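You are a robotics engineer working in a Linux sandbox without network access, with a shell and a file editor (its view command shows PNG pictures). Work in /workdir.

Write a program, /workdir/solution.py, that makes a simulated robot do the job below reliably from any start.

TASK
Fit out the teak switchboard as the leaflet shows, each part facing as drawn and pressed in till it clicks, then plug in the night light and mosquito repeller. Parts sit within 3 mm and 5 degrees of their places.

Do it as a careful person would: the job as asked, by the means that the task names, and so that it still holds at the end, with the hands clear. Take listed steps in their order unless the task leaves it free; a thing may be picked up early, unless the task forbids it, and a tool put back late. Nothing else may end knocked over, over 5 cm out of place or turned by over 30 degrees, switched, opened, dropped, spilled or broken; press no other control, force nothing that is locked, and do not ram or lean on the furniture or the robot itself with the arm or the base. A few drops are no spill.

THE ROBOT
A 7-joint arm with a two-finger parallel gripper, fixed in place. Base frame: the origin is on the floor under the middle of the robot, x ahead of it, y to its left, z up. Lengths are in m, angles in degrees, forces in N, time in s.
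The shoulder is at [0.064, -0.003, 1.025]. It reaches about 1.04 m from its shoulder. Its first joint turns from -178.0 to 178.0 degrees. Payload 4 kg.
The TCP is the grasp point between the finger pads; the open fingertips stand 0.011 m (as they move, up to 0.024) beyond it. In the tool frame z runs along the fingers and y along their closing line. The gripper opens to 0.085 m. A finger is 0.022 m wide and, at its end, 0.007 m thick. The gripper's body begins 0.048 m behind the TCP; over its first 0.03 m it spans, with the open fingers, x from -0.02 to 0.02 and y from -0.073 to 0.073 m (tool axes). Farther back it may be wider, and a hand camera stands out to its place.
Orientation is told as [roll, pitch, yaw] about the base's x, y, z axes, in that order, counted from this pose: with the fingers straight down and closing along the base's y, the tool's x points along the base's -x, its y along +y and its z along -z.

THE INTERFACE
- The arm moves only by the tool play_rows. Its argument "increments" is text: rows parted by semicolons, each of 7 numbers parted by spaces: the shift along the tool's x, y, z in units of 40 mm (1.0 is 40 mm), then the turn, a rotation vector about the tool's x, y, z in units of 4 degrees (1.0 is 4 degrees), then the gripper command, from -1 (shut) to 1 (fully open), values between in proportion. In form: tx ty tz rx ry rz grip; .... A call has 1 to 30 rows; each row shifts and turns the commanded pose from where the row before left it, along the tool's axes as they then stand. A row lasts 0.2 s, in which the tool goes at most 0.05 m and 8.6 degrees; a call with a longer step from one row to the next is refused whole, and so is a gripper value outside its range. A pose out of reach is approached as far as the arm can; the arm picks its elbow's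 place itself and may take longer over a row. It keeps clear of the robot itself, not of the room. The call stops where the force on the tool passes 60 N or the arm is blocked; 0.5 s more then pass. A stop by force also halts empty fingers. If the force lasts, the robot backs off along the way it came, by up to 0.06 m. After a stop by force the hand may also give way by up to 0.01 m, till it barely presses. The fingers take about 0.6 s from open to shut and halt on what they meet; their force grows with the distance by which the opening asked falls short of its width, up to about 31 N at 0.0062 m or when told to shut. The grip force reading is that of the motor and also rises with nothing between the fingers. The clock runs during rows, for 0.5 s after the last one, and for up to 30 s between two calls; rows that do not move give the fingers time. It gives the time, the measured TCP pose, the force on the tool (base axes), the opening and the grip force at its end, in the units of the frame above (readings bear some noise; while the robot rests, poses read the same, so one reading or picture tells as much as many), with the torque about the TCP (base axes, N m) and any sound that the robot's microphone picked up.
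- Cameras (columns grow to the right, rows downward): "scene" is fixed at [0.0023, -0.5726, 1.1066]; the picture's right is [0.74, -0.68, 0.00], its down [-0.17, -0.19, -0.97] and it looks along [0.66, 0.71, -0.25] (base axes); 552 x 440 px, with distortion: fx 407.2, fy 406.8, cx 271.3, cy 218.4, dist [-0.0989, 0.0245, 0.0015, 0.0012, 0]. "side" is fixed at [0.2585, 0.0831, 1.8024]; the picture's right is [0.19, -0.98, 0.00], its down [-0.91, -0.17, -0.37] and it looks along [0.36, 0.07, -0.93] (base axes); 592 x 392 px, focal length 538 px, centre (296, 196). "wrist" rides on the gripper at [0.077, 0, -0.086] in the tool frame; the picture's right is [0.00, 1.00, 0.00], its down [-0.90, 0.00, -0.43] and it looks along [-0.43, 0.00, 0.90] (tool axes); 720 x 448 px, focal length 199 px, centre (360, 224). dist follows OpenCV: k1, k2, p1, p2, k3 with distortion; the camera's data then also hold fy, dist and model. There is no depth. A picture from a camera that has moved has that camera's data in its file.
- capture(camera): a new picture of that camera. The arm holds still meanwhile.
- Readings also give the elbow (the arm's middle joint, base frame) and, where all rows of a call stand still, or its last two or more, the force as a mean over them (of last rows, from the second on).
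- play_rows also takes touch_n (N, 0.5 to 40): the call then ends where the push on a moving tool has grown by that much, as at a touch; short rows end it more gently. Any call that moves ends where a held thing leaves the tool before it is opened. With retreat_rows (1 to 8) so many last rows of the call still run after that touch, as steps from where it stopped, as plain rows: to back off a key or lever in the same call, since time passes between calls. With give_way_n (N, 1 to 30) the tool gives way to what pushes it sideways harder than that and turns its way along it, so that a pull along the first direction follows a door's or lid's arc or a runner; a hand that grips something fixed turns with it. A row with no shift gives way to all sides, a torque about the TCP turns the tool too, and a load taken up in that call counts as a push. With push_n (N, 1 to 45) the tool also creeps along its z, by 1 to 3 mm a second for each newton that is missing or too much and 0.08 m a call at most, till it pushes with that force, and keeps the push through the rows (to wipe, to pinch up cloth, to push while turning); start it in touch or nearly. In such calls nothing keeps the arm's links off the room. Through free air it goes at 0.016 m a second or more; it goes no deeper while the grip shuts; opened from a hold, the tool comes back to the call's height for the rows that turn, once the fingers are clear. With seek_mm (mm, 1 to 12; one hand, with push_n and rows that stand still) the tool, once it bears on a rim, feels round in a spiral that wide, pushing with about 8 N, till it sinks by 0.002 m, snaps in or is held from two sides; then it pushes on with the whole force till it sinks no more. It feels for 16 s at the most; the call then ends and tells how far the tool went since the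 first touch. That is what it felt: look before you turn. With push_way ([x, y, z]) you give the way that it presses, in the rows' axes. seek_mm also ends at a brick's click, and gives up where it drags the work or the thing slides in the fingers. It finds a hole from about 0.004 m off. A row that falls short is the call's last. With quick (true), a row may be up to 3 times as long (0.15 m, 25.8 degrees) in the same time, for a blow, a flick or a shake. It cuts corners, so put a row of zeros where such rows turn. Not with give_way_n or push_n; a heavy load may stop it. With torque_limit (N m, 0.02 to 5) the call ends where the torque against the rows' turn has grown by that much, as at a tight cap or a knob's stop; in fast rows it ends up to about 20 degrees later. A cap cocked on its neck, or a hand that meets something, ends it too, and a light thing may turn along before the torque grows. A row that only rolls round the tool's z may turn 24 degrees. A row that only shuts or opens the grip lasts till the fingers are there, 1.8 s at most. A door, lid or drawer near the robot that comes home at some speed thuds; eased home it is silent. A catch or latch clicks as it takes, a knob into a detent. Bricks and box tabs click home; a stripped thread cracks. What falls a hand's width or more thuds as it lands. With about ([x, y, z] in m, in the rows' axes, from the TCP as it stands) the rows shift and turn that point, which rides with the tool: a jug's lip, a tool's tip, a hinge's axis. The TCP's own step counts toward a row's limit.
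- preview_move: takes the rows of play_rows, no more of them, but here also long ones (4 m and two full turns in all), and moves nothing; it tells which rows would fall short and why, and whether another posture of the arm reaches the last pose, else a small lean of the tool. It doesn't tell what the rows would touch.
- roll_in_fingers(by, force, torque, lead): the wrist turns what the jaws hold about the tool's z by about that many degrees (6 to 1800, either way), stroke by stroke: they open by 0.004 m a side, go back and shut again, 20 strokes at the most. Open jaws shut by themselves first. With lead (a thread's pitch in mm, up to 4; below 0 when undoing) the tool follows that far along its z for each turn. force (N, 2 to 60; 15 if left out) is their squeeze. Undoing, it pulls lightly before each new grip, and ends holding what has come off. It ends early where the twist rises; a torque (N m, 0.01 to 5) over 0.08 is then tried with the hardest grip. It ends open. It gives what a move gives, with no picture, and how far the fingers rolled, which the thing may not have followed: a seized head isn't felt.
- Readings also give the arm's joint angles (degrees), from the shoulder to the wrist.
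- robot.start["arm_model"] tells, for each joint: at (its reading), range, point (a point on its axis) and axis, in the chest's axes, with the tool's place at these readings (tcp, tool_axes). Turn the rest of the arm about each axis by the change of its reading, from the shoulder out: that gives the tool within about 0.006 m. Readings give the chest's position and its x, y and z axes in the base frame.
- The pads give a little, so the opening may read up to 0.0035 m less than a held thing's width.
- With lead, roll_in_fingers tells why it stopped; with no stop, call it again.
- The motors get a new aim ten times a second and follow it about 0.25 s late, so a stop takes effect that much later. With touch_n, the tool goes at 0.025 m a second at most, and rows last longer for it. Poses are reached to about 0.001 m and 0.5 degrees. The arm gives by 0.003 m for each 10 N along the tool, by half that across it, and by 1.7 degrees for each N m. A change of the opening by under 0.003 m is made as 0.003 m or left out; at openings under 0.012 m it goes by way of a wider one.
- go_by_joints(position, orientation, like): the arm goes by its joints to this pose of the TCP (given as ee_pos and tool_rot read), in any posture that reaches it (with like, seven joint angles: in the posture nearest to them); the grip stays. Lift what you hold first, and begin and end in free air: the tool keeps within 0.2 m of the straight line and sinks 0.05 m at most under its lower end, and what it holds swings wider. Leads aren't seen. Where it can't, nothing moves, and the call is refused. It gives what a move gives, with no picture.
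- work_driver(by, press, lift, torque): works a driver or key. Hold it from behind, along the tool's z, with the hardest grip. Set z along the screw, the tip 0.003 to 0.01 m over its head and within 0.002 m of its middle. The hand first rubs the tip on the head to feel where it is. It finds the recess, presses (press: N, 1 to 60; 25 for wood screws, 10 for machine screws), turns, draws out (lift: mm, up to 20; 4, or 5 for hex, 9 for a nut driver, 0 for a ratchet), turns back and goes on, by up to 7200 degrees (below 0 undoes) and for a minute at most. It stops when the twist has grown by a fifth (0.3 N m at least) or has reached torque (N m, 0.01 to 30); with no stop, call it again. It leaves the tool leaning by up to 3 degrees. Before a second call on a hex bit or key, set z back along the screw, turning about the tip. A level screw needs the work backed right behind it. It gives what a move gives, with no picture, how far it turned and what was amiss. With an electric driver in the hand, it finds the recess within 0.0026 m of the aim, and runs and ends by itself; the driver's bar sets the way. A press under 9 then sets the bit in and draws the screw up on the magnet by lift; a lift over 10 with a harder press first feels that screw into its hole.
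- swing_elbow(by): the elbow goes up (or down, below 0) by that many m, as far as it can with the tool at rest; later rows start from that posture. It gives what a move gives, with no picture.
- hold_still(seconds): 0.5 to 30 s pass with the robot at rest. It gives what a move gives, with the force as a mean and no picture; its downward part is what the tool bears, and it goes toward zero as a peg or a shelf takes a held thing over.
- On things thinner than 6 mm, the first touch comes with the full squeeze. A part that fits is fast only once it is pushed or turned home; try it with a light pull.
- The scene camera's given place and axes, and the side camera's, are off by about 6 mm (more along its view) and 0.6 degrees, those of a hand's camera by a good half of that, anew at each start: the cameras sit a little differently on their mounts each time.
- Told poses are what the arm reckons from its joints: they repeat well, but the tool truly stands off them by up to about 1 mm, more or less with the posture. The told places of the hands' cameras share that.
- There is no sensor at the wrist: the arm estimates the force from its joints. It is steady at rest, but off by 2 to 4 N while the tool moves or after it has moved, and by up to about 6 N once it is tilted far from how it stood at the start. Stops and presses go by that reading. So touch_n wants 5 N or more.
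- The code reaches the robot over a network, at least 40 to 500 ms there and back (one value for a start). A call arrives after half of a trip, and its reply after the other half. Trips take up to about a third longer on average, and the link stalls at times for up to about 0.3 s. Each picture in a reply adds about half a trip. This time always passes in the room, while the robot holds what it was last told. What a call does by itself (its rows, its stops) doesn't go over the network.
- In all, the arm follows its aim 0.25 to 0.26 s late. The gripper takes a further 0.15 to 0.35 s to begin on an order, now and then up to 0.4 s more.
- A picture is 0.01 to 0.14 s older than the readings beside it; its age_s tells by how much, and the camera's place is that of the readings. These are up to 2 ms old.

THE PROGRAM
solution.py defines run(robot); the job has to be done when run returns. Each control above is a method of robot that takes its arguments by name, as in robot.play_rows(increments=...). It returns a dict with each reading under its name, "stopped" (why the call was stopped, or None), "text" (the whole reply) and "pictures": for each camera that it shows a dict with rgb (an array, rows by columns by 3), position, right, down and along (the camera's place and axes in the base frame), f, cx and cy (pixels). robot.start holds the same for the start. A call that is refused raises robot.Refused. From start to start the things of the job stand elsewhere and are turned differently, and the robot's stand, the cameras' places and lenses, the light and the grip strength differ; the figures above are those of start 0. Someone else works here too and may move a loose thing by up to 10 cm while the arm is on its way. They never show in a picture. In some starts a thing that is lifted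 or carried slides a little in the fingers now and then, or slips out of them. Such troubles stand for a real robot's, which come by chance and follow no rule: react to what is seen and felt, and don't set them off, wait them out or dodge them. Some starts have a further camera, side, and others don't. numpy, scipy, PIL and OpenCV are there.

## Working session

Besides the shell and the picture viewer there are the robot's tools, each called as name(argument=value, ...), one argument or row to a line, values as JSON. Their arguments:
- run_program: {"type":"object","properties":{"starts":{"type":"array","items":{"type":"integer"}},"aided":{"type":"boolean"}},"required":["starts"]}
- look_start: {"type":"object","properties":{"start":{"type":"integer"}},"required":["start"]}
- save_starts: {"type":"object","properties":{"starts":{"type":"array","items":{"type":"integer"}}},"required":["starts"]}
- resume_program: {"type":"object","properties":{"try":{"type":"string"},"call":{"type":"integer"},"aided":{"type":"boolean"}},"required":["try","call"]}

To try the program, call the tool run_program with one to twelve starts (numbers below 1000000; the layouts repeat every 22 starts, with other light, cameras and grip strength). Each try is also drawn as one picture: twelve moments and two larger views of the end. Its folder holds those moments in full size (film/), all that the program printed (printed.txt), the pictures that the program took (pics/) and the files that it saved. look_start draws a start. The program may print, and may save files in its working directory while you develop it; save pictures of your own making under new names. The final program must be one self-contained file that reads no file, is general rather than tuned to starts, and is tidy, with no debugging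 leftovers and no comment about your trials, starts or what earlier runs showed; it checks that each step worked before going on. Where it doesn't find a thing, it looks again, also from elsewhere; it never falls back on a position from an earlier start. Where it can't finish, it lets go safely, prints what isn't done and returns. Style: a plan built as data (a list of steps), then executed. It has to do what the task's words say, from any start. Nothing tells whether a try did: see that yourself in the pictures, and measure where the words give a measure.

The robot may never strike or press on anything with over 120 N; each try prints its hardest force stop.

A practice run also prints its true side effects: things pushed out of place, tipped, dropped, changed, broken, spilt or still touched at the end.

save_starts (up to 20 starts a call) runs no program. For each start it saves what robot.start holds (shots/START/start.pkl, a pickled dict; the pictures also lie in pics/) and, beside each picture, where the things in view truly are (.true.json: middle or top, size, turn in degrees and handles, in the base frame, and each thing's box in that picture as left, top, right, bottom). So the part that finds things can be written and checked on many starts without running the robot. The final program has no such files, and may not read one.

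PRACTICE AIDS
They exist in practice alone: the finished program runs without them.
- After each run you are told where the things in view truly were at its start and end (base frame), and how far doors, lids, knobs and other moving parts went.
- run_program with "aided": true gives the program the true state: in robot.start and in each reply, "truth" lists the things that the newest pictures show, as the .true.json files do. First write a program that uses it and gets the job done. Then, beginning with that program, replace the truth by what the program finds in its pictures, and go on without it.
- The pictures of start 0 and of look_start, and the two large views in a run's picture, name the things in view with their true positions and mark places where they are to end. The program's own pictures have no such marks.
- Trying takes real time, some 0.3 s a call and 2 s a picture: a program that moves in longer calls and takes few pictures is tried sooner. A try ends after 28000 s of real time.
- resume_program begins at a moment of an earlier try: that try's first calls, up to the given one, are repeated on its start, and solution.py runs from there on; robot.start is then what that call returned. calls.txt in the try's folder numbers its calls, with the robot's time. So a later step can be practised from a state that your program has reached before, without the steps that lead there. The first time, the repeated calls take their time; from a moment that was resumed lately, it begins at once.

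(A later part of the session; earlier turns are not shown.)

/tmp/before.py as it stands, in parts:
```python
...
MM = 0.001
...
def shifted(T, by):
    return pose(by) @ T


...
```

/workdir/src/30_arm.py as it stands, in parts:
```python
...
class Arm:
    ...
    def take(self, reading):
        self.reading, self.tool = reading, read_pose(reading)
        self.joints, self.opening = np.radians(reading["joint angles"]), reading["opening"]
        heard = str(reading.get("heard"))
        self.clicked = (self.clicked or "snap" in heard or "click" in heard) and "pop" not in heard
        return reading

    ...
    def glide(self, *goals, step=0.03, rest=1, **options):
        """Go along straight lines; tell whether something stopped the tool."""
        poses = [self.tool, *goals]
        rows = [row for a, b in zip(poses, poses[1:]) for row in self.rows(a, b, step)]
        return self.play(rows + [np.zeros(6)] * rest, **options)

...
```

```bash
cd /workdir && cat src/50*.py
```

```text
# ---------------------------------------------------------------- going about and looking

# Places for the camera over the mat (x, y, z in mm), each with the hand's heading and lean.
CALIBRATION = ((0, 0, 150, 90, 22), (20, 0, 150, 0, 0), (60, 0, 100, 0, -25),
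               (-20, 0, 150, 180, 0), (-60, 0, 100, 180, -25))
SURVEY = (*((x, 70, 195, 90, 25) for x in (360, 120, -120, -360)),
          *((x, 0, 180, 90, 12) for x in (-360, -180, 180, 360)), (520, -100, 180, 90, 12),
          *((x, -160, 180, 90, 12) for x in (360, 180, 0, -180, -360)))
ON_THE_MAT = spread((4, 4, 0.15), (0.05, 0.05, 2))


def facing_away(at):
    """A level pose, turned round if need be so that its y points away from the robot."""
    return at @ pose(rotation=turn(Z, 180 * (at[:3, 1] @ at[:3, 3] < 0)))


class Lookout:
    """What is known of the table, and the ways to go about over it and to learn more."""

    def __init__(self, robot, wanted):
        self.arm, self.wanted = Arm(robot), list(wanted)
        self.camera = Camera(robot.start["pictures"]["wrist"], self.arm.tool)
        self.board, self.bench, self.loose, self.held = None, None, [], None
        self.oriented = self.stale = False

    def firm(self):
        return [self.board, *fixtures(self.bench)] if self.board else []

    def things(self, but=None):
        return [thing for thing in self.firm() + self.loose if thing is not but]

    def room(self):
        """Boxes round the hand and what it holds; the pose of a held thing is kept in the tool's axes."""
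        room = hand_room(self.arm.opening, self.arm.opening)
        if self.held:
            points = apply(self.held.pose, self.held.model.points)
            room = np.vstack([room, [[(points.min(0) + points.max(0)) / 2, np.ptp(points, axis=0) / 2]]])
        return room

    def travel(self, goal):
        """Go up no more than needed, across as the joints like it, and down to the goal."""
        arm, kinematics, obstacles, room = self.arm, self.arm.kinematics, Obstacles(self.things()), self.room()
        for height in min(arm.tool[2, 3], goal[2, 3]) + np.arange(0, 0.35, 0.015):
            start, end = kinematics.raised(arm.tool, height), kinematics.raised(goal, height)
            first, last = kinematics.polish(arm.joints, start), kinematics.solve(end, arm.joints)
            if first is not None and last is not None:
                count = 2 + int(max(abs(last - first) * [22, 20, 12, 14, 10, 12, 7.5]))
                path = np.array([kinematics.forward(joints)[0] for joints in np.linspace(first, last, count)])
                flips = first[5] * last[5] < 0
                if obstacles.gaps(path, room, far=0.06).min() > (0.05 if flips else 0.012):
                    break
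        else:
            raise Trouble("there is no free way for the hand")
        if apart(arm.tool, start)[0] > 2 * MM:
            arm.must(arm.glide(start, rest=0))
        arm.must(arm.swing(end, last) if flips else arm.glide(*path[1:-1], end, step=0.04))
        if apart(arm.tool, end)[1] > 3:
            arm.must(arm.glide(kinematics.raised(arm.tool, height + 0.05)))
            arm.must(arm.swing(kinematics.raised(goal, height + 0.05), last))
        if flips or apart(arm.tool, goal)[0] > 2 * MM:
            arm.must(arm.glide(goal, step=0.02))
        arm.expect_at(goal, 0.015, 6)

    def snap(self):
        picture = self.arm.robot.capture(camera="wrist")["pictures"]["wrist"]
        return View(self.camera, picture, self.arm.tool, self.arm.opening)

    def snap_from(self, x, y, z, heading, lean):
        """A picture from a place over the mat (mm), in a list; the list is empty if the arm does not get there."""
        for more in (0, 10, 20):
            tool = pose(rotation=aim(heading, lean + more))
            tool = self.bench @ shifted(tool, np.array([x, y, z]) * MM - apply(tool, self.camera.place[:3, 3]))
            clear = Obstacles(self.things()).gaps(tool[None], self.room())[0] > 8 * MM
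            if clear and np.isfinite(self.arm.kinematics.strain(tool[None])[0]):
                with suppress(Trouble):
                    self.travel(tool)
                    return [self.snap()]
        return []

    def snap_of(self, point, heading, rise):
        """A close picture of a point from about this heading and rise (degrees), with little turning of the wrist."""
        tools, costs = [], []
        for R in (aim(h, lean) for h in range(0, 360, 30) for lean in range(-30, 50, 15)):
            turning = apart(pose(rotation=R), pose(rotation=self.arm.tool[:3, :3]))[1]
            for aside, higher in itertools.product(range(-150, 181, 30), (0, 12, 24, 36)):
                way = turn(Z, heading + aside) @ turn(Y, -rise - higher) @ X
                x, y, z = -way @ R
                if -0.06 * z < -x < 0.45 * z and abs(y) < 0.55 * z:
                    for distance in (0.115, 0.13, 0.15, 0.18, 0.22):
                        tools.append(pose(point + distance * way - R @ self.camera.place[:3, 3], R))
                        costs.append(distance / 0.025 + turning / 70 + abs(aside) / 30 + higher / 10)
        tools = np.array(tools)
        clear = Obstacles(self.things()).gaps(tools, self.room(), far=0.025) > 0.02
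        costs = np.where(clear, costs + self.arm.kinematics.strain(tools), np.inf)
        if costs.min() == np.inf:
            raise Trouble("there is no room to take a close look")
        self.travel(tools[costs.argmin()])
        return self.snap()

    def find_case(self):
        """Look down on the room from several places until the case shows."""
        self.board = None
        for heading, reach in itertools.product((10, 45, -25, 80, -60), (0.56, 0.46)):
            self.travel(pose(turn(Z, heading) @ [reach, 0, 1.06], aim(heading, 25)))
            views = [self.snap()]
            rough = [at @ pose(rotation=turn(Z, way)) for at in sweep(CASE, views, np.arange(0.66, 0.92, 0.02), 6 * MM)
                     for way in (0, 180)]
            case = find_long(Thing("board", CASE, np.eye(4)), views, [], rough, spread(30, (0.3, 0.3, 10)))
            if case:
                self.bench = facing_away(level(case.pose, case.pose[2, 3]))
                self.board = case.at(self.bench)
                return
        raise Trouble("the switchboard is nowhere to be seen")

    def get_bearings(self):
        """Find the case, learn the camera's error from it and from a touch on its rim, and find all the parts."""
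        self.find_case()
        views = sum((self.snap_from(*place) for place in CALIBRATION), [])
        self.camera.balance(views, self.firm())
        guesses = [self.bench @ pose(np.array([along, 0, up]) * MM, turn(Z, way))
                   for along, up, way in itertools.product((0, -26, 26), (0, 12, -12), (0, 180))]
        self.learn(views, max((calibrate(self.board.at(at), views) for at in guesses), key=lambda found: found[2]))
        height = self.touch(self.bench @ pose([0, -32 * MM, 0]), 0, 0.03, 6)
        if abs(height) > 0.024:
            raise Trouble("the case is not where it was seen")
        height += self.bench[2, 3]
        views += self.tour()
        self.camera.doubt = 1.2
        self.learn(views, calibrate(self.board, views, height))
        bench = Thing("bench", BENCH, self.bench)
        self.bench = level(fit(bench, views, [self.board], ON_THE_MAT).pose, height)
        self.take_stock(views)
        self.oriented = True

    def learn(self, views, calibration):
        case, error, share = calibration
        if share < 0.7:
            raise Trouble("the pictures of the case disagree")
        self.board, self.bench, self.camera.error = case, facing_away(case.pose), error
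        for view in views:
            view.correct(self.camera)

    def touch(self, spot, opening, above, force):
        """Bring the fingertips down on a level spot until they push with a force; returns their height over it."""
        tools = np.array([spot @ pose(Z * fingertip(opening), aim(heading)) for heading in (0, 180)])
        tool = min(tools, key=lambda T: apart(T, self.arm.tool)[1])
        self.travel(shifted(tool, Z * (above + 4 * MM)))
        self.arm.open_to(opening)
        self.arm.settle(shifted(tool, Z * (above - 4 * MM)))
        self.arm.glide(shifted(tool, -Z * (above + force / 1200)), step=3 * MM, rest=0, touch_n=force)
        height = self.arm.tool[2, 3] - tool[2, 3]
        self.arm.glide(shifted(self.arm.tool, Z * 0.025), rest=0)
        return height

    def tour(self, shift=0):
        self.arm.open_to(0.085)
        return sum((self.snap_from(x + shift, y + shift / 2, *rest) for x, y, *rest in SURVEY), [])

    def take_stock(self, views):
        """Strike out the loose parts that are gone from their places, and search the views for those missing."""
        for thing in list(self.loose):
            if thing.name == FRAME or not still_there(thing, views, self.things(thing)):
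                self.loose.remove(thing)
        if FRAME in self.wanted:
            self.loose += self.find_frame(views)
        missing = Counter(name for name in self.wanted if name != FRAME) - Counter(t.name for t in self.loose)
        self.loose += find_parts(missing.elements(), views, self.things(), self.bench)
        self.stale = False

    def find_frame(self, views):
        frame = Thing(FRAME, MODELS[FRAME], np.eye(4))
        rough = sweep(frame.model, views, self.bench[2, 3] + np.array([MAT_Z + 20, MAT_Z + 12, 20]) * MM, 3 * MM)
        found = find_long(frame, views, self.things(), rough, spread((10, 10, 4), (0.5, 3, 4)))
        return [found] if found else []

    def follow_board(self, views):
        """Keep up with the board, which is loose on the mat; tell whether it shows about where it was."""
        others = self.things(self.board)
        board = fit(self.board, views, others, ON_THE_MAT, reaches=(5, 3, 2, 2))
        found = outline_share(board, views, others, 100) > 0.5
        if found:
            self.board = board.at(level(board.pose, self.bench[2, 3]))
        return found

    def find_board(self, views):
        """Find the board again, wherever on the mat it may have been pushed to."""
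        headings = heading_of(self.board.pose[:3, 0]) + np.array([-45, 45])
        rough = [self.board.pose, *sweep(self.board.model, views, [self.bench[2, 3]], 4 * MM, headings)]
        board = find_long(self.board, views, fixtures(self.bench), rough, spread((15, 15, 0.15), (0.05, 0.05, 6)))
        self.board = board or self.board
        if not self.follow_board(views):
            raise Trouble("the switchboard is out of sight")

    def known(self, name):
        return [thing for thing in self.loose if thing.name == name]

    def survey(self, name, shift, afresh):
        """Look over the whole table again, and closer at spots of its colour while the named part is missing.
        If afresh, nothing that was thought to lie beside the board is trusted."""
        views = self.tour(shift)
        self.find_board(best_views(views, self.board.middle, 5) or views)
        if afresh:
            back = inverse(self.board.pose)
            self.loose = [thing for thing in self.loose if np.all(abs(apply(back, thing.middle))[:2] < CASE.high[:2])]
        self.take_stock(views)
        if not self.known(name):
            colour = MODELS[name].solids[0].colour
            for point in spots({colour: 3}, views, self.things(), self.bench)[colour]:
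                x, y, _ = apply(inverse(self.bench), point) / MM
                views += sum((self.snap_from(x, y, 150, heading, 15) for heading in (30, 90, 150)), [])
            self.take_stock(views)

    def miss(self, thing):
        """Strike out a thing that is not at its place; it may be anywhere now."""
        self.loose.remove(thing)
        self.stale = True
        return Trouble(f"the {thing.name} is not where it was")

    def renew(self, thing, seen):
        """Note a better sighting of a thing, which from now on comes first among its like."""
        self.loose.remove(thing)
        self.loose.insert(0, seen)

    def inspect(self, part):
        """Look at a loose part from three sides. Returns it as it lies, the views, and whether its facing is sure."""
        self.arm.open_to(0.085)
        others = self.things(part)
        if part.name == FRAME:
            ends = apply(part.pose, [-0.135 * X, 0.135 * X])
            views = [self.snap_of(end, heading_of(part.middle) + 180, 75) for end in ends]
            found, lead = find_long(part, views, others, [part.pose], spread(6, (0.5, 3, 4))), np.inf
        else:
            heading = heading_of(part.pose[:3, 2 if abs(part.pose[2, 2]) < 0.8 else 1])
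            views = [self.snap_of(part.middle, heading + by, rise) for by, rise in ((0, 42), (90, 60), (180, 42))]
            found, lead = identify(part, views, others)
        if not found:
            raise self.miss(part)
        self.renew(part, found)
        self.check_neighbours(found.middle, views)
        return found, views, lead > 1e-5

    def check_neighbours(self, point, views):
        """Make sure of the things near a point: one that has gone may be in the way."""
        for thing in self.loose:
            near = thing.name != FRAME and np.linalg.norm(thing.middle - point) < 0.15
            if near and not still_there(thing, views, self.things(thing)):
                raise self.miss(thing)
```

```bash
cd /workdir && sed -n 700,770p runs/036_start5002/calls.txt | awk '{printf "%s %s %s | ", $1,$2,$4} NR%4==0{print ""}'; echo; cat dev_log.py; ls runs/036_start5002/pics | tail -70 | tr '\n' ' '
```

```text
700 1883.5 play_rows | 701 1884.0 capture | 702 1887.7 play_rows | 703 1888.2 capture | 
704 1890.1 play_rows | 705 1897.0 play_rows | 706 1904.0 play_rows | 707 1905.1 play_rows | 
708 1906.7 play_rows | 709 1907.2 capture | 710 1911.3 play_rows | 711 1915.9 play_rows | 
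712 1917.7 play_rows | 713 1918.1 capture | 714 1919.9 play_rows | 715 1923.5 play_rows | 
716 1925.6 play_rows | 717 1927.8 play_rows | 718 1929.0 play_rows | 719 1934.9 play_rows | 
720 1936.6 play_rows | 721 1937.1 capture | 722 1940.1 play_rows | 723 1940.5 capture | 
724 1943.6 play_rows | 725 1945.1 play_rows | 726 1945.6 capture | 727 1948.9 play_rows | 
728 1951.8 play_rows | 729 1954.7 play_rows | 730 1955.2 capture | 731 1958.6 play_rows | 
732 1959.0 capture | 733 1962.6 play_rows | 734 1965.3 play_rows | 735 1968.1 play_rows | 
736 1968.7 capture | 737 1972.2 play_rows | 738 1975.3 play_rows | 739 1979.3 play_rows | 
740 1980.8 play_rows | 741 1983.0 play_rows | 742 1983.6 capture | 743 1985.7 play_rows | 
744 1989.5 play_rows | 745 1990.8 play_rows | 746 1991.2 capture | 747 1993.4 play_rows | 
748 1993.9 capture | 749 1996.0 play_rows | 750 1996.5 capture | 751 2017.5 play_rows | 
752 2019.0 play_rows | 753 2019.5 capture | 754 2021.3 play_rows | 755 2024.9 play_rows | 
756 2027.0 play_rows | 757 2029.4 play_rows | 758 2034.5 play_rows | 759 2035.0 capture | 
760 2038.6 play_rows | 761 2040.2 play_rows | 762 2042.4 play_rows | 763 2044.1 play_rows | 
764 2048.0 play_rows | 765 2049.6 play_rows | 766 2050.0 capture | 767 2053.5 play_rows | 
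768 2053.9 capture | 769 2056.1 play_rows | 770 2063.0 play_rows | 

# ---- DEV ONLY
import pickle,time,os,traceback,functools
np.set_printoptions(suppress=True,linewidth=200,precision=1)
LOG=open('log.txt','w'); ST=dict(n=0,t=0,truth=[],t0=time.time(),views=[],pics=0)
def log(*a): print(f"{ST['n']:4d} {ST['t']:5.0f}",*a,file=LOG,flush=True)
def tw(T): return (to_twist(T)*[1e3,1e3,1e3,57.3,57.3,57.3]).round(1)
KEY={'rocker':'rocker','fuse module':'fuse module','indicator':'indicator','fan regulator':'fan','two-pin socket':'two-pin','three-pin socket':'three-pin','cover frame':'cover','regulator cap':'regulator cap','fuse carrier':'porcelain','night light':'night','mosquito repeller':'mosq','board':'teak'}
def err(th):
    c=[t for t in ST['truth'] if t['name'].startswith(KEY[th.name])]
    if not c: return ''
    m=th.middle if th.name!='board' else apply(th.pose,CASE.middle)
    t=min(c,key=lambda t:np.linalg.norm(t['centre']-m))
    return f"ERR {((m-t['centre'])*1e3).round(1)} tilt {np.degrees(np.arccos(np.clip(th.pose[2,2],-1,1))):.1f}/{t['tilt']} yaw {heading_of(th.pose[:3,0]):.1f}/{t['yaw']}"
class Spy:
    def __init__(s,r): s.r,s.start,s.Refused=r,r.start,r.Refused
    def __getattr__(s,name):
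        f=getattr(s.r,name)
        def g(**k):
            ST['n']+=1
            try: r=f(**k)
            except s.Refused as e: log('REFUSED',name,e); raise
            ST['t']=r.get('time_s',ST['t'])
            if name=='capture': ST['truth']=r.get('truth',[]); ST['pics']+=1
            if r.get('heard'): log('  heard',r['heard'])
            if r.get('stopped') and 'as much as was asked' not in r['stopped']: log('  STOP',name,r['stopped'][:150],r.get('contact_force'))
            if name=='go_by_joints': log('  swing',np.round(k['like']),np.round(r['joint angles']))
            return r
        return g
def hook(cls,name,after):
    f=getattr(cls,name)
    def g(self,*a,**k):
        r=f(self,*a,**k); after(self,r,*a,**k); return r
    setattr(cls,name,g)
def tilt(T): return round(np.degrees(np.arccos(np.clip(-T[2,2],-1,1))))
hook(Lookout,'get_bearings',lambda s,r:log('bearings',tw(s.camera.error),s.board.pose[:3,3]*1e3,err(s.board),'bench',tw(inverse(s.board.pose)@s.bench),len(s.loose)))
hook(Lookout,'learn',lambda s,r,v,c:log('learn',tw(c[1]),round(c[2],2)))
hook(Lookout,'survey',lambda s,r,*a,**k:log('survey',k,len(s.loose),len(s.wanted)))
hook(Lookout,'inspect',lambda s,r,p:log('inspect',p.name,(apply(inverse(s.bench),r[0].middle)*1e3).round(),'moved',np.round(np.multiply(apart(p.pose,r[0].pose),[1e3,1]),1),err(r[0]),r[2]))
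hook(Lookout,'touch',lambda s,r,*a:log('touch',round(r*1e3,1)))
hook(Lookout,'follow_board',lambda s,r,v:log('    board',r,tw(inverse(s.bench)@s.board.pose)[[0,1,5]]))
hook(Planner,'fetch',lambda s,m,p,seat,*a,**k:m.grasp and log('plan',round(m.cost,1),'w',round(m.grasp[1]*1e3),'c',round(m.grasp[3],1),'y',m.grasp[0][:3,1],tilt(p.pose@m.grasp[0]),'>',tilt(m.place@m.grasp[0]),'final' if m.final else 'stage',(apply(inverse(seat if m.final else s.bench),m.place[:3,3])*1e3).round(),'ptilt',180-tilt(m.place)))
hook(Fitter,'pick',lambda s,r,p,v,g:log('picked',round(s.arm.opening*1e3,1),'refit',tw(inverse(p.pose)@s.taken_at),'short',(s.held.pose-inverse(g[0]))[:3,3]*1e3))
hook(Fitter,'let_go',lambda s,r:log('let go',tw(inverse(s.board.pose)@r.pose),s.arm.clicked))
hook(Fitter,'book',lambda s,r,st,p:log('FITTED',st.part,err(p.at(s.seat(st))),'real',round(time.time()-ST['t0']),'cpu',round(time.process_time()),'pics',ST['pics']))
_fh=fit_held
def fit_held(g,view,b):
    r,sh=_fh(g,view,b); c=inverse(view.tool); part=g[0]
    t=[t for t in ST['truth'] if t['name'].startswith(KEY[r.name])]; t=t and min(t,key=lambda t:np.linalg.norm(t['centre']-r.middle))
    log('    held d',(apply(c,r.middle)-apply(c,part.middle))*1e3,tw(c@r.pose@inverse(part.pose)@view.tool)[3:],'true d',t and (apply(c,t['centre'])-apply(c,part.middle))*1e3,'sh',round(sh,2),err(r)); return r,sh
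_id=identify
def identify(part,views,others):
    r=_id(part,views,others); log('    lead',round(r[1]*1e5,1),'share',r[0] and round(outline_share(r[0],views,others),2)); return r
_off=Fitter.offset
def offset(s,st,at):
    r=_off(s,st,at)
    if np.linalg.norm(r[0])<35: log('      off',r[0],round(r[1],1))
    return r
Fitter.offset=offset
_init=Trouble.__init__
def tinit(s,*a): log('TROUBLE',*a); _init(s,*a)
Trouble.__init__=tinit
def dump(s,name):
    d={k:v for k,v in s.__dict__.items() if k not in('arm','camera','steps')}
    def plain(t): return t and (t.name,t.pose)
    d.update(board=plain(s.board),loose=[plain(t) for t in s.loose],held=plain(s.held))
    d['truth']=ST['truth']; d['tool']=s.arm.tool
    pickle.dump((d,s.camera.error,ST.get('mat'),s.camera.place,s.arm.kinematics.__dict__,s.arm.grip,s.arm.opening),open(name,'wb'))
_ct=colour_table
def colour_table(m,*a): ST['mat']=m; return _ct(m,*a)
_snap=Lookout.snap
def snap(s):
    os.makedirs('st',exist_ok=True); v=_snap(s); dump(s,f"st/{ST['n']:04d}.pkl"); return v
Lookout.snap=snap
_run=run
def run(robot):
    try: _run(Spy(robot))
    except Exception: log(traceback.format_exc()); raise
    finally: log('END real',round(time.time()-ST['t0']),'cpu',round(time.process_time()),'pics',ST['pics'])
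hook(Fitter,'make_room',lambda s,r,p:log('TROUBLE(made room)',p.name,r))
744_wrist.json 744_wrist.png 746_wrist.json 746_wrist.png 749_wrist.json 749_wrist.png 751_wrist.json 751_wrist.png 753_wrist.json 753_wrist.png 755_wrist.json 755_wrist.png 757_wrist.json 757_wrist.png 761_wrist.json 761_wrist.png 763_wrist.json 763_wrist.png 769_wrist.json 769_wrist.png 773_wrist.json 773_wrist.png 782_wrist.json 782_wrist.png 784_wrist.json 784_wrist.png 787_wrist.json 787_wrist.png 791_wrist.json 791_wrist.png 793_wrist.json 793_wrist.png 797_wrist.json 797_wrist.png 803_wrist.json 803_wrist.png 807_wrist.json 807_wrist.png 809_wrist.json 809_wrist.png 811_wrist.json 811_wrist.png 814_wrist.json 814_wrist.png 820_wrist.json 820_wrist.png 828_wrist.json 828_wrist.png 830_wrist.json 830_wrist.png 835_wrist.json 835_wrist.png 840_wrist.json 840_wrist.png 848_wrist.json 848_wrist.png 857_wrist.json 857_wrist.png 864_wrist.json 864_wrist.png 868_wrist.json 868_wrist.png 871_wrist.json 871_wrist.png 878_wrist.json 878_wrist.png 882_wrist.json 882_wrist.png 887_wrist.json 887_wrist.png 
```

```bash
cd /workdir && sed -n 585,665p runs/036_start5002/calls.txt | awk '{printf "%s %s %s | ", $1,$2,$4} NR%4==0{print ""}'; echo; ls runs/036_start5002/pics | grep png | awk -F_ '$1>640 && $1<745' | tr '\n' ' '; cat runs/036_start5002/pics/676_wrist.json; cat runs/036_start5002/pics/*.json | head -0; cat ed.py b.sh
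```

```text
585 1586.1 play_rows | 586 1589.0 play_rows | 587 1591.8 play_rows | 588 1595.4 play_rows | 
589 1596.7 play_rows | 590 1597.1 capture | 591 1599.8 play_rows | 592 1605.2 play_rows | 
593 1606.6 play_rows | 594 1607.0 capture | 595 1610.7 play_rows | 596 1611.1 capture | 
597 1616.4 play_rows | 598 1618.4 play_rows | 599 1618.8 capture | 600 1623.5 play_rows | 
601 1630.5 play_rows | 602 1631.6 play_rows | 603 1633.6 play_rows | 604 1634.1 capture | 
605 1636.1 play_rows | 606 1639.7 play_rows | 607 1641.8 play_rows | 608 1644.2 play_rows | 
609 1645.8 play_rows | 610 1650.9 play_rows | 611 1652.2 play_rows | 612 1652.7 capture | 
613 1656.4 play_rows | 614 1656.8 capture | 615 1660.4 play_rows | 616 1663.2 play_rows | 
617 1666.0 play_rows | 618 1666.5 capture | 619 1670.1 play_rows | 620 1672.9 play_rows | 
621 1675.9 play_rows | 622 1676.3 capture | 623 1685.1 play_rows | 624 1688.6 play_rows | 
625 1692.0 play_rows | 626 1693.5 play_rows | 627 1695.7 play_rows | 628 1697.2 play_rows | 
629 1699.2 play_rows | 630 1703.8 play_rows | 631 1706.0 play_rows | 632 1706.4 capture | 
633 1712.1 play_rows | 634 1712.5 capture | 635 1714.4 play_rows | 636 1719.6 play_rows | 
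637 1721.7 play_rows | 638 1722.2 capture | 639 1725.6 play_rows | 640 1731.2 play_rows | 
641 1732.9 play_rows | 642 1733.3 capture | 643 1737.0 play_rows | 644 1737.5 capture | 
645 1740.9 play_rows | 646 1741.4 capture | 647 1744.7 play_rows | 648 1746.0 play_rows | 
649 1746.5 capture | 650 1748.6 play_rows | 651 1749.1 capture | 652 1752.5 play_rows | 
653 1753.1 capture | 654 1757.7 play_rows | 655 1758.2 capture | 656 1761.5 play_rows | 
657 1762.0 capture | 658 1765.2 play_rows | 659 1765.6 capture | 660 1768.9 play_rows | 
661 1769.4 capture | 662 1772.4 play_rows | 663 1772.8 capture | 664 1776.2 play_rows | 
665 1776.7 capture | 
647_wrist.png 651_wrist.png 653_wrist.png 656_wrist.png 661_wrist.png 669_wrist.png 672_wrist.png 676_wrist.png 680_wrist.png 690_wrist.png 692_wrist.png 696_wrist.png 700_wrist.png 702_wrist.png 704_wrist.png 708_wrist.png 710_wrist.png 712_wrist.png 714_wrist.png 716_wrist.png 718_wrist.png 720_wrist.png 722_wrist.png 724_wrist.png 726_wrist.png 729_wrist.png 731_wrist.png 733_wrist.png 735_wrist.png 737_wrist.png 739_wrist.png 742_wrist.png 744_wrist.png {"position": [0.6011, 0.3404, 0.9667], "right": [-0.6966, -0.7174, -0.0058], "down": [-0.6528, 0.6372, -0.4097], "along": [0.2976, -0.2817, -0.9122], "f": 199.0, "cx": 360.0, "cy": 224.0, "age_s": 0.039}def sub(f,a,b,c=1):
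    import glob
    f=glob.glob(f'/workdir/src/{f}_*.py')[0] if f.isdigit() else f
    s=open(f).read(); assert s.count(a)>=1,(f,a); open(f,'w').write(s.replace(a,b) if c==0 else s.replace(a,b,c))
def block(f,start,end,new):
    import glob
    f=glob.glob(f'/workdir/src/{f}_*.py')[0]
    s=open(f).read(); i=s.index(start); j=s.index(end,i+1) if end else len(s); open(f,'w').write(s[:i]+new+s[j:])
#!/bin/bash
cd /workdir; cat src/[0-9]*.py > solution.py; for f in "$@"; do cat $f >> solution.py; done; python3 -c "import solution" && rm -f log.txt
```

```bash
cd /workdir && cat > dev_diag.py <<'EOF'

def run(robot):
    np.set_printoptions(suppress=True, precision=4, linewidth=200)
    class A(Arm):
        def __init__(s, robot):
            s.robot, s.grip, s.clicked = robot, -1.0, False
            s.take(robot.start)
    arm = A(robot)
    def show(tag):
        print(tag, arm.tool[:3, 3], arm.tool[:3, 2], arm.reading.get('contact_force'), arm.opening, arm.reading.get('heard'), arm.reading.get('stopped'))
        r = robot.capture(camera='wrist')
        for t in r.get('truth', []):
            if t['name'].startswith(('night', 'two-pin', 'teak')): print('    ', t['name'][:12], t['centre'], t['tilt'], t['yaw'])
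    show('start')
    z = arm.tool[2, 3]
    for k in range(3):
        goal = shifted(arm.tool, Z * (z - 0.023 - arm.tool[2, 3]))
        arm.glide(goal, step=2 * MM, rest=0, touch_n=11)
        show(f'down{k}')
    arm.glide(shifted(arm.tool, -0.035 * Z), step=2 * MM, rest=0, touch_n=30)
    show('push')
EOF
./b.sh dev_diag.py; cat runs/036_start5002/pics/669_wrist.json; echo; cat runs/036_start5002/pics/672_wrist.json; echo;  cat runs/036_start5002/pics/680_wrist.json
```

```text
{"position": [0.6019, 0.341, 0.981], "right": [-0.7104, -0.7038, -0.0008], "down": [-0.6412, 0.6477, -0.4116], "along": [0.2902, -0.2919, -0.9114], "f": 199.0, "cx": 360.0, "cy": 224.0, "age_s": 0.038}
{"position": [0.6004, 0.3398, 0.9666], "right": [-0.6978, -0.7162, -0.0124], "down": [-0.6505, 0.6409, -0.4076], "along": [0.2999, -0.2762, -0.9131], "f": 199.0, "cx": 360.0, "cy": 224.0, "age_s": 0.035}
{"position": [0.6017, 0.3427, 0.9671], "right": [-0.7028, -0.7114, 0.0064], "down": [-0.6496, 0.638, -0.4134], "along": [0.29, -0.2948, -0.9106], "f": 199.0, "cx": 360.0, "cy": 224.0, "age_s": 0.053}
```

resume_program(
  try="036_start5002",
  call=622,
  aided=true,
)

```text
start 5002: the program ran to its end; ended at 1689 s after 9 calls; force stops 0; side effects: sb twopin is still touched; sb night is still touched; picture: runs/037_start5002/film.png
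truly, at the start (base frame, m): rocker module middle [0.321, 0.586, 0.758], turned -115.0 degrees; rocker module middle [0.272, 0.557, 0.758], turned -119.0 degrees; rocker module middle [0.68, 0.065, 0.767], turned -45.0 degrees; rocker module middle [0.734, 0.026, 0.758], turned -138.0 degrees; fuse module middle [0.399, 0.525, 0.758], turned -120.0 degrees; indicator module middle [0.375, 0.43, 0.758], turned -67.0 degrees; fan regulator module middle [0.342, 0.495, 0.77], turned 55.0 degrees; two-pin module middle [0.638, 0.107, 0.765], turned -45.0 degrees; three-pin module middle [0.733, 0.174, 0.765], turned 77.0 degrees; cover frame middle [0.493, 0.266, 0.761], turned -45.0 degrees; porcelain fuse carrier middle [0.435, 0.631, 0.758], turned -111.0 degrees; regulator cap middle [0.764, -0.067, 0.756], turned 147.0 degrees; night light middle [0.589, 0.037, 0.749], turned -135.0 degrees; mosquito repeller middle [0.855, 0.09, 0.767], turned 14.0 degrees
truly, at the end (base frame, m): rocker module middle [0.532, 0.412, 0.791], turned -45.0 degrees; rocker module middle [0.604, 0.34, 0.791], turned -45.0 degrees; rocker module middle [0.64, 0.303, 0.791], turned -45.0 degrees; rocker module middle [0.55, 0.394, 0.791], turned -46.0 degrees; fuse module middle [0.495, 0.449, 0.789], turned 135.0 degrees; indicator module middle [0.513, 0.431, 0.79], turned 135.0 degrees; fan regulator module middle [0.577, 0.367, 0.794], turned -45.0 degrees; two-pin module middle [0.622, 0.322, 0.789], turned -45.0 degrees; three-pin module middle [0.667, 0.277, 0.789], turned -45.0 degrees; cover frame middle [0.585, 0.359, 0.797], turned 135.0 degrees; porcelain fuse carrier middle [0.495, 0.45, 0.812], turned 135.0 degrees; regulator cap middle [0.577, 0.367, 0.816], turned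 -39.0 degrees; night light middle [0.623, 0.322, 0.826], turned 135.0 degrees; mosquito repeller middle [0.855, 0.09, 0.767], turned 15.0 degrees; teak switch case middle [0.585, 0.359, 0.769], turned -45.0 degrees; switchboard work board middle [0.571, 0.344, 0.749], turned -45.0 degrees
start [0.6136 0.3297 0.8529] [ 0.5409 -0.5376 -0.6468] [4.4, -0.7, -0.1] 0.04 None None
     two-pin modu [0.622, 0.322, 0.789] 0 -45.0
     night light [0.622, 0.322, 0.845] 1 135.0
     teak switch  [0.585, 0.359, 0.769] 0 -45.0
down0 [0.6137 0.3299 0.838 ] [ 0.5485 -0.5379 -0.6401] [3.5, 0.8, 0.7] 0.04 None stopped in row 12: the force on the tool changed by as much as was asked; the commanded pose now lies on the row's line, as far along as the tool got
     two-pin modu [0.622, 0.322, 0.789] 0 -45.0
     night light [0.622, 0.322, 0.83] 0 135.0
     teak switch  [0.585, 0.359, 0.769] 0 -45.0
down1 [0.6137 0.33   0.8382] [ 0.5476 -0.5405 -0.6388] [2.9, 0.8, 10.4] 0.04 None None
     two-pin modu [0.622, 0.322, 0.789] 0 -45.0
     night light [0.622, 0.322, 0.83] 1 135.0
     teak switch  [0.585, 0.359, 0.769] 0 -45.0
down2 [0.614  0.3305 0.8335] [ 0.5489 -0.5407 -0.6374] [-0.4, 1.1, 17.0] 0.04 snap None
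     two-pin modu [0.622, 0.322, 0.789] 0 -45.0
     night light [0.622, 0.323, 0.825] 1 135.0
     teak switch  [0.585, 0.359, 0.769] 0 -45.0
push [0.6147 0.3296 0.8289] [ 0.5506 -0.55   -0.628 ] [4.4, -1.6, 3.9] 0.04 None stopped in row 15: the force on the tool changed by as much as was asked; the commanded pose now lies on the row's line, as far along as the tool got
     two-pin modu [0.622, 0.322, 0.789] 0 -45.0
     night light [0.623, 0.322, 0.826] 1 135.0
     teak switch  [0.585, 0.359, 0.769] 0 -45.0
```

```bash
cd /workdir && python3 - <<'EOF'
s=open('dev_diag.py').read()
open('dev_diag2.py','w').write(s[:s.index("    z = arm.tool[2, 3]")]+"    print(robot.start['text'])\n")
EOF
./b.sh dev_diag2.py
```

```text
(no output)
```

resume_program(
  try="036_start5002",
  call=625,
  aided=true,
)

```text
start 5002: the program ran to its end; ended at 1691 s after 1 calls; force stops 0; side effects: sb night is still touched; picture: runs/038_start5002/film.png
truly, at the start (base frame, m): rocker module middle [0.321, 0.586, 0.758], turned -115.0 degrees; rocker module middle [0.272, 0.557, 0.758], turned -119.0 degrees; rocker module middle [0.68, 0.065, 0.767], turned -45.0 degrees; rocker module middle [0.734, 0.026, 0.758], turned -138.0 degrees; fuse module middle [0.399, 0.525, 0.758], turned -120.0 degrees; indicator module middle [0.375, 0.43, 0.758], turned -67.0 degrees; fan regulator module middle [0.342, 0.495, 0.77], turned 55.0 degrees; two-pin module middle [0.638, 0.107, 0.765], turned -45.0 degrees; three-pin module middle [0.733, 0.174, 0.765], turned 77.0 degrees; cover frame middle [0.493, 0.266, 0.761], turned -45.0 degrees; porcelain fuse carrier middle [0.435, 0.631, 0.758], turned -111.0 degrees; regulator cap middle [0.764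, -0.067, 0.756], turned 147.0 degrees; night light middle [0.589, 0.037, 0.749], turned -135.0 degrees; mosquito repeller middle [0.855, 0.09, 0.767], turned 14.0 degrees
truly, at the end (base frame, m): rocker module middle [0.531, 0.412, 0.791], turned -45.0 degrees; rocker module middle [0.604, 0.34, 0.791], turned -45.0 degrees; rocker module middle [0.64, 0.303, 0.791], turned -45.0 degrees; rocker module middle [0.55, 0.394, 0.791], turned -46.0 degrees; indicator module middle [0.513, 0.431, 0.79], turned 135.0 degrees; fan regulator module middle [0.577, 0.367, 0.794], turned -45.0 degrees; two-pin module middle [0.622, 0.322, 0.789], turned -45.0 degrees; three-pin module middle [0.667, 0.277, 0.789], turned -45.0 degrees; cover frame middle [0.585, 0.359, 0.797], turned 135.0 degrees; porcelain fuse carrier middle [0.495, 0.45, 0.812], turned 135.0 degrees; regulator cap middle [0.577, 0.367, 0.816], turned -39.0 degrees; night light middle [0.62, 0.324, 0.839], turned 135.0 degrees; mosquito repeller middle [0.855, 0.09, 0.767], turned 15.0 degrees; teak switch case middle [0.585, 0.359, 0.769], turned -45.0 degrees; switchboard work board middle [0.571, 0.344, 0.749], turned -45.0 degrees; leaflet middle [0.784, 0.529, 0.868], turned -45.0 degrees
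start [0.6109 0.3328 0.8447] [ 0.6282 -0.611  -0.4817] [3.1, -0.6, 3.8] 0.04 None stopped in row 12: the force on the tool changed by as much as was asked; the commanded pose now lies on the row's line, as far along as the tool got
     two-pin modu [0.622, 0.322, 0.789] 0 -45.0
     night light [0.62, 0.324, 0.839] 11 135.0
     teak switch  [0.585, 0.359, 0.769] 0 -45.0
time_s: 1689.8
ee_pos: [0.6109, 0.3328, 0.8447]
tool_rot: [-0.7, 61.2, 135.0]
contact_force: [3.1, -0.6, 3.8]
wrist_torque: [0.36, 0.37, -0.29]
opening: 0.04
finger_force: 33.9
joint angles: [71.6, 70.8, 38.0, 62.9, 27.6, 64.7, -113.2]
elbow: [0.1922, 0.3759, 1.159]
joints allow a turn about the tool's z of: [100.0, -300.0]
chest position: [-0.0002, 0.0001, 1.0249]
chest axes: [[1.0, 0.0, 0.0001], [0.0, 1.0, 0.0], [-0.0001, 0.0, 1.0]]
stopped in row 12: the force on the tool changed by as much as was asked; the commanded pose now lies on the row's line, as far along as the tool got
```

resume_program(
  try="036_start5002",
  call=623,
  aided=true,
)

```text
start 5002: the program ran to its end; ended at 1684 s after 1 calls; force stops 0; side effects: sb night is still touched; picture: runs/039_start5002/film.png
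truly, at the start (base frame, m): rocker module middle [0.321, 0.586, 0.758], turned -115.0 degrees; rocker module middle [0.272, 0.557, 0.758], turned -119.0 degrees; rocker module middle [0.68, 0.065, 0.767], turned -45.0 degrees; rocker module middle [0.734, 0.026, 0.758], turned -138.0 degrees; fuse module middle [0.399, 0.525, 0.758], turned -120.0 degrees; indicator module middle [0.375, 0.43, 0.758], turned -67.0 degrees; fan regulator module middle [0.342, 0.495, 0.77], turned 55.0 degrees; two-pin module middle [0.638, 0.107, 0.765], turned -45.0 degrees; three-pin module middle [0.733, 0.174, 0.765], turned 77.0 degrees; cover frame middle [0.493, 0.266, 0.761], turned -45.0 degrees; porcelain fuse carrier middle [0.435, 0.631, 0.758], turned -111.0 degrees; regulator cap middle [0.764, -0.067, 0.756], turned 147.0 degrees; night light middle [0.589, 0.037, 0.749], turned -135.0 degrees; mosquito repeller middle [0.855, 0.09, 0.767], turned 14.0 degrees
truly, at the end (base frame, m): rocker module middle [0.531, 0.412, 0.791], turned -45.0 degrees; rocker module middle [0.604, 0.34, 0.791], turned -45.0 degrees; rocker module middle [0.64, 0.303, 0.791], turned -45.0 degrees; rocker module middle [0.55, 0.394, 0.791], turned -46.0 degrees; fuse module middle [0.495, 0.449, 0.789], turned 135.0 degrees; indicator module middle [0.513, 0.431, 0.79], turned 135.0 degrees; fan regulator module middle [0.577, 0.367, 0.794], turned -45.0 degrees; two-pin module middle [0.622, 0.322, 0.789], turned -45.0 degrees; three-pin module middle [0.667, 0.277, 0.789], turned -45.0 degrees; cover frame middle [0.585, 0.359, 0.797], turned 135.0 degrees; porcelain fuse carrier middle [0.495, 0.45, 0.812], turned 135.0 degrees; regulator cap middle [0.577, 0.367, 0.816], turned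 -39.0 degrees; night light middle [0.621, 0.323, 0.852], turned 135.0 degrees; mosquito repeller middle [0.855, 0.09, 0.767], turned 15.0 degrees; teak switch case middle [0.585, 0.359, 0.769], turned -45.0 degrees; switchboard work board middle [0.571, 0.344, 0.749], turned -45.0 degrees
start [0.6113 0.3319 0.8578] [ 0.623  -0.6078 -0.4924] [3.5, 0.7, -0.1] 0.04 None None
     two-pin modu [0.622, 0.322, 0.789] 0 -45.0
     night light [0.62, 0.323, 0.852] 11 135.0
     teak switch  [0.585, 0.359, 0.769] 0 -45.0
time_s: 1683.2
ee_pos: [0.6113, 0.3319, 0.8578]
tool_rot: [-0.7, 60.5, 134.9]
contact_force: [3.5, 0.7, -0.1]
mean force: [3.88, 0.58, 0.02]
wrist_torque: [0.17, 0.08, -0.57]
opening: 0.04
finger_force: 33.7
joint angles: [71.3, 69.2, 37.7, 63.0, 27.7, 65.3, -112.1]
elbow: [0.193, 0.3719, 1.1712]
joints allow a turn about the tool's z of: [110.0, -300.0]
chest position: [-0.0001, 0.0001, 1.0249]
chest axes: [[1.0, 0.0, 0.0], [0.0, 1.0, 0.0], [0.0, 0.0, 1.0]]
```

resume_program(
  try="036_start5002",
  call=624,
  aided=true,
)

```text
start 5002: the program ran to its end; ended at 1687 s after 1 calls; force stops 0; side effects: sb night is still touched; picture: runs/040_start5002/film.png
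truly, at the start (base frame, m): rocker module middle [0.321, 0.586, 0.758], turned -115.0 degrees; rocker module middle [0.272, 0.557, 0.758], turned -119.0 degrees; rocker module middle [0.68, 0.065, 0.767], turned -45.0 degrees; rocker module middle [0.734, 0.026, 0.758], turned -138.0 degrees; fuse module middle [0.399, 0.525, 0.758], turned -120.0 degrees; indicator module middle [0.375, 0.43, 0.758], turned -67.0 degrees; fan regulator module middle [0.342, 0.495, 0.77], turned 55.0 degrees; two-pin module middle [0.638, 0.107, 0.765], turned -45.0 degrees; three-pin module middle [0.733, 0.174, 0.765], turned 77.0 degrees; cover frame middle [0.493, 0.266, 0.761], turned -45.0 degrees; porcelain fuse carrier middle [0.435, 0.631, 0.758], turned -111.0 degrees; regulator cap middle [0.764, -0.067, 0.756], turned 147.0 degrees; night light middle [0.589, 0.037, 0.749], turned -135.0 degrees; mosquito repeller middle [0.855, 0.09, 0.767], turned 14.0 degrees
truly, at the end (base frame, m): rocker module middle [0.531, 0.412, 0.791], turned -45.0 degrees; rocker module middle [0.604, 0.34, 0.791], turned -45.0 degrees; rocker module middle [0.64, 0.303, 0.791], turned -45.0 degrees; rocker module middle [0.55, 0.394, 0.791], turned -46.0 degrees; indicator module middle [0.513, 0.431, 0.79], turned 135.0 degrees; fan regulator module middle [0.577, 0.367, 0.794], turned -45.0 degrees; two-pin module middle [0.622, 0.322, 0.789], turned -45.0 degrees; three-pin module middle [0.667, 0.277, 0.789], turned -45.0 degrees; cover frame middle [0.585, 0.359, 0.797], turned 135.0 degrees; porcelain fuse carrier middle [0.495, 0.45, 0.812], turned 135.0 degrees; regulator cap middle [0.577, 0.367, 0.816], turned -39.0 degrees; night light middle [0.621, 0.323, 0.839], turned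 135.0 degrees; mosquito repeller middle [0.855, 0.09, 0.767], turned 15.0 degrees; teak switch case middle [0.585, 0.359, 0.769], turned -45.0 degrees; switchboard work board middle [0.571, 0.344, 0.749], turned -45.0 degrees; leaflet middle [0.784, 0.529, 0.868], turned -45.0 degrees
start [0.6113 0.3321 0.8451] [ 0.6217 -0.6091 -0.4924] [3.5, -3.4, -0.6] 0.04 None stopped in row 11: the force on the tool changed by as much as was asked; the commanded pose now lies on the row's line, as far along as the tool got
     two-pin modu [0.622, 0.322, 0.789] 0 -45.0
     night light [0.621, 0.323, 0.839] 11 135.0
     teak switch  [0.585, 0.359, 0.769] 0 -45.0
time_s: 1686.4
ee_pos: [0.6113, 0.3321, 0.8451]
tool_rot: [-0.6, 60.5, 134.9]
contact_force: [3.5, -3.4, -0.6]
wrist_torque: [0.26, 0.02, -0.07]
opening: 0.04
finger_force: 33.9
joint angles: [71.2, 70.4, 37.6, 62.9, 27.4, 64.7, -112.8]
elbow: [0.1952, 0.3739, 1.162]
joints allow a turn about the tool's z of: [100.0, -300.0]
chest position: [-0.0001, 0.0001, 1.0249]
chest axes: [[1.0, 0.0, 0.0], [0.0, 1.0, 0.0], [0.0, 0.0, 1.0]]
stopped in row 11: the force on the tool changed by as much as was asked; the commanded pose now lies on the row's line, as far along as the tool got
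```

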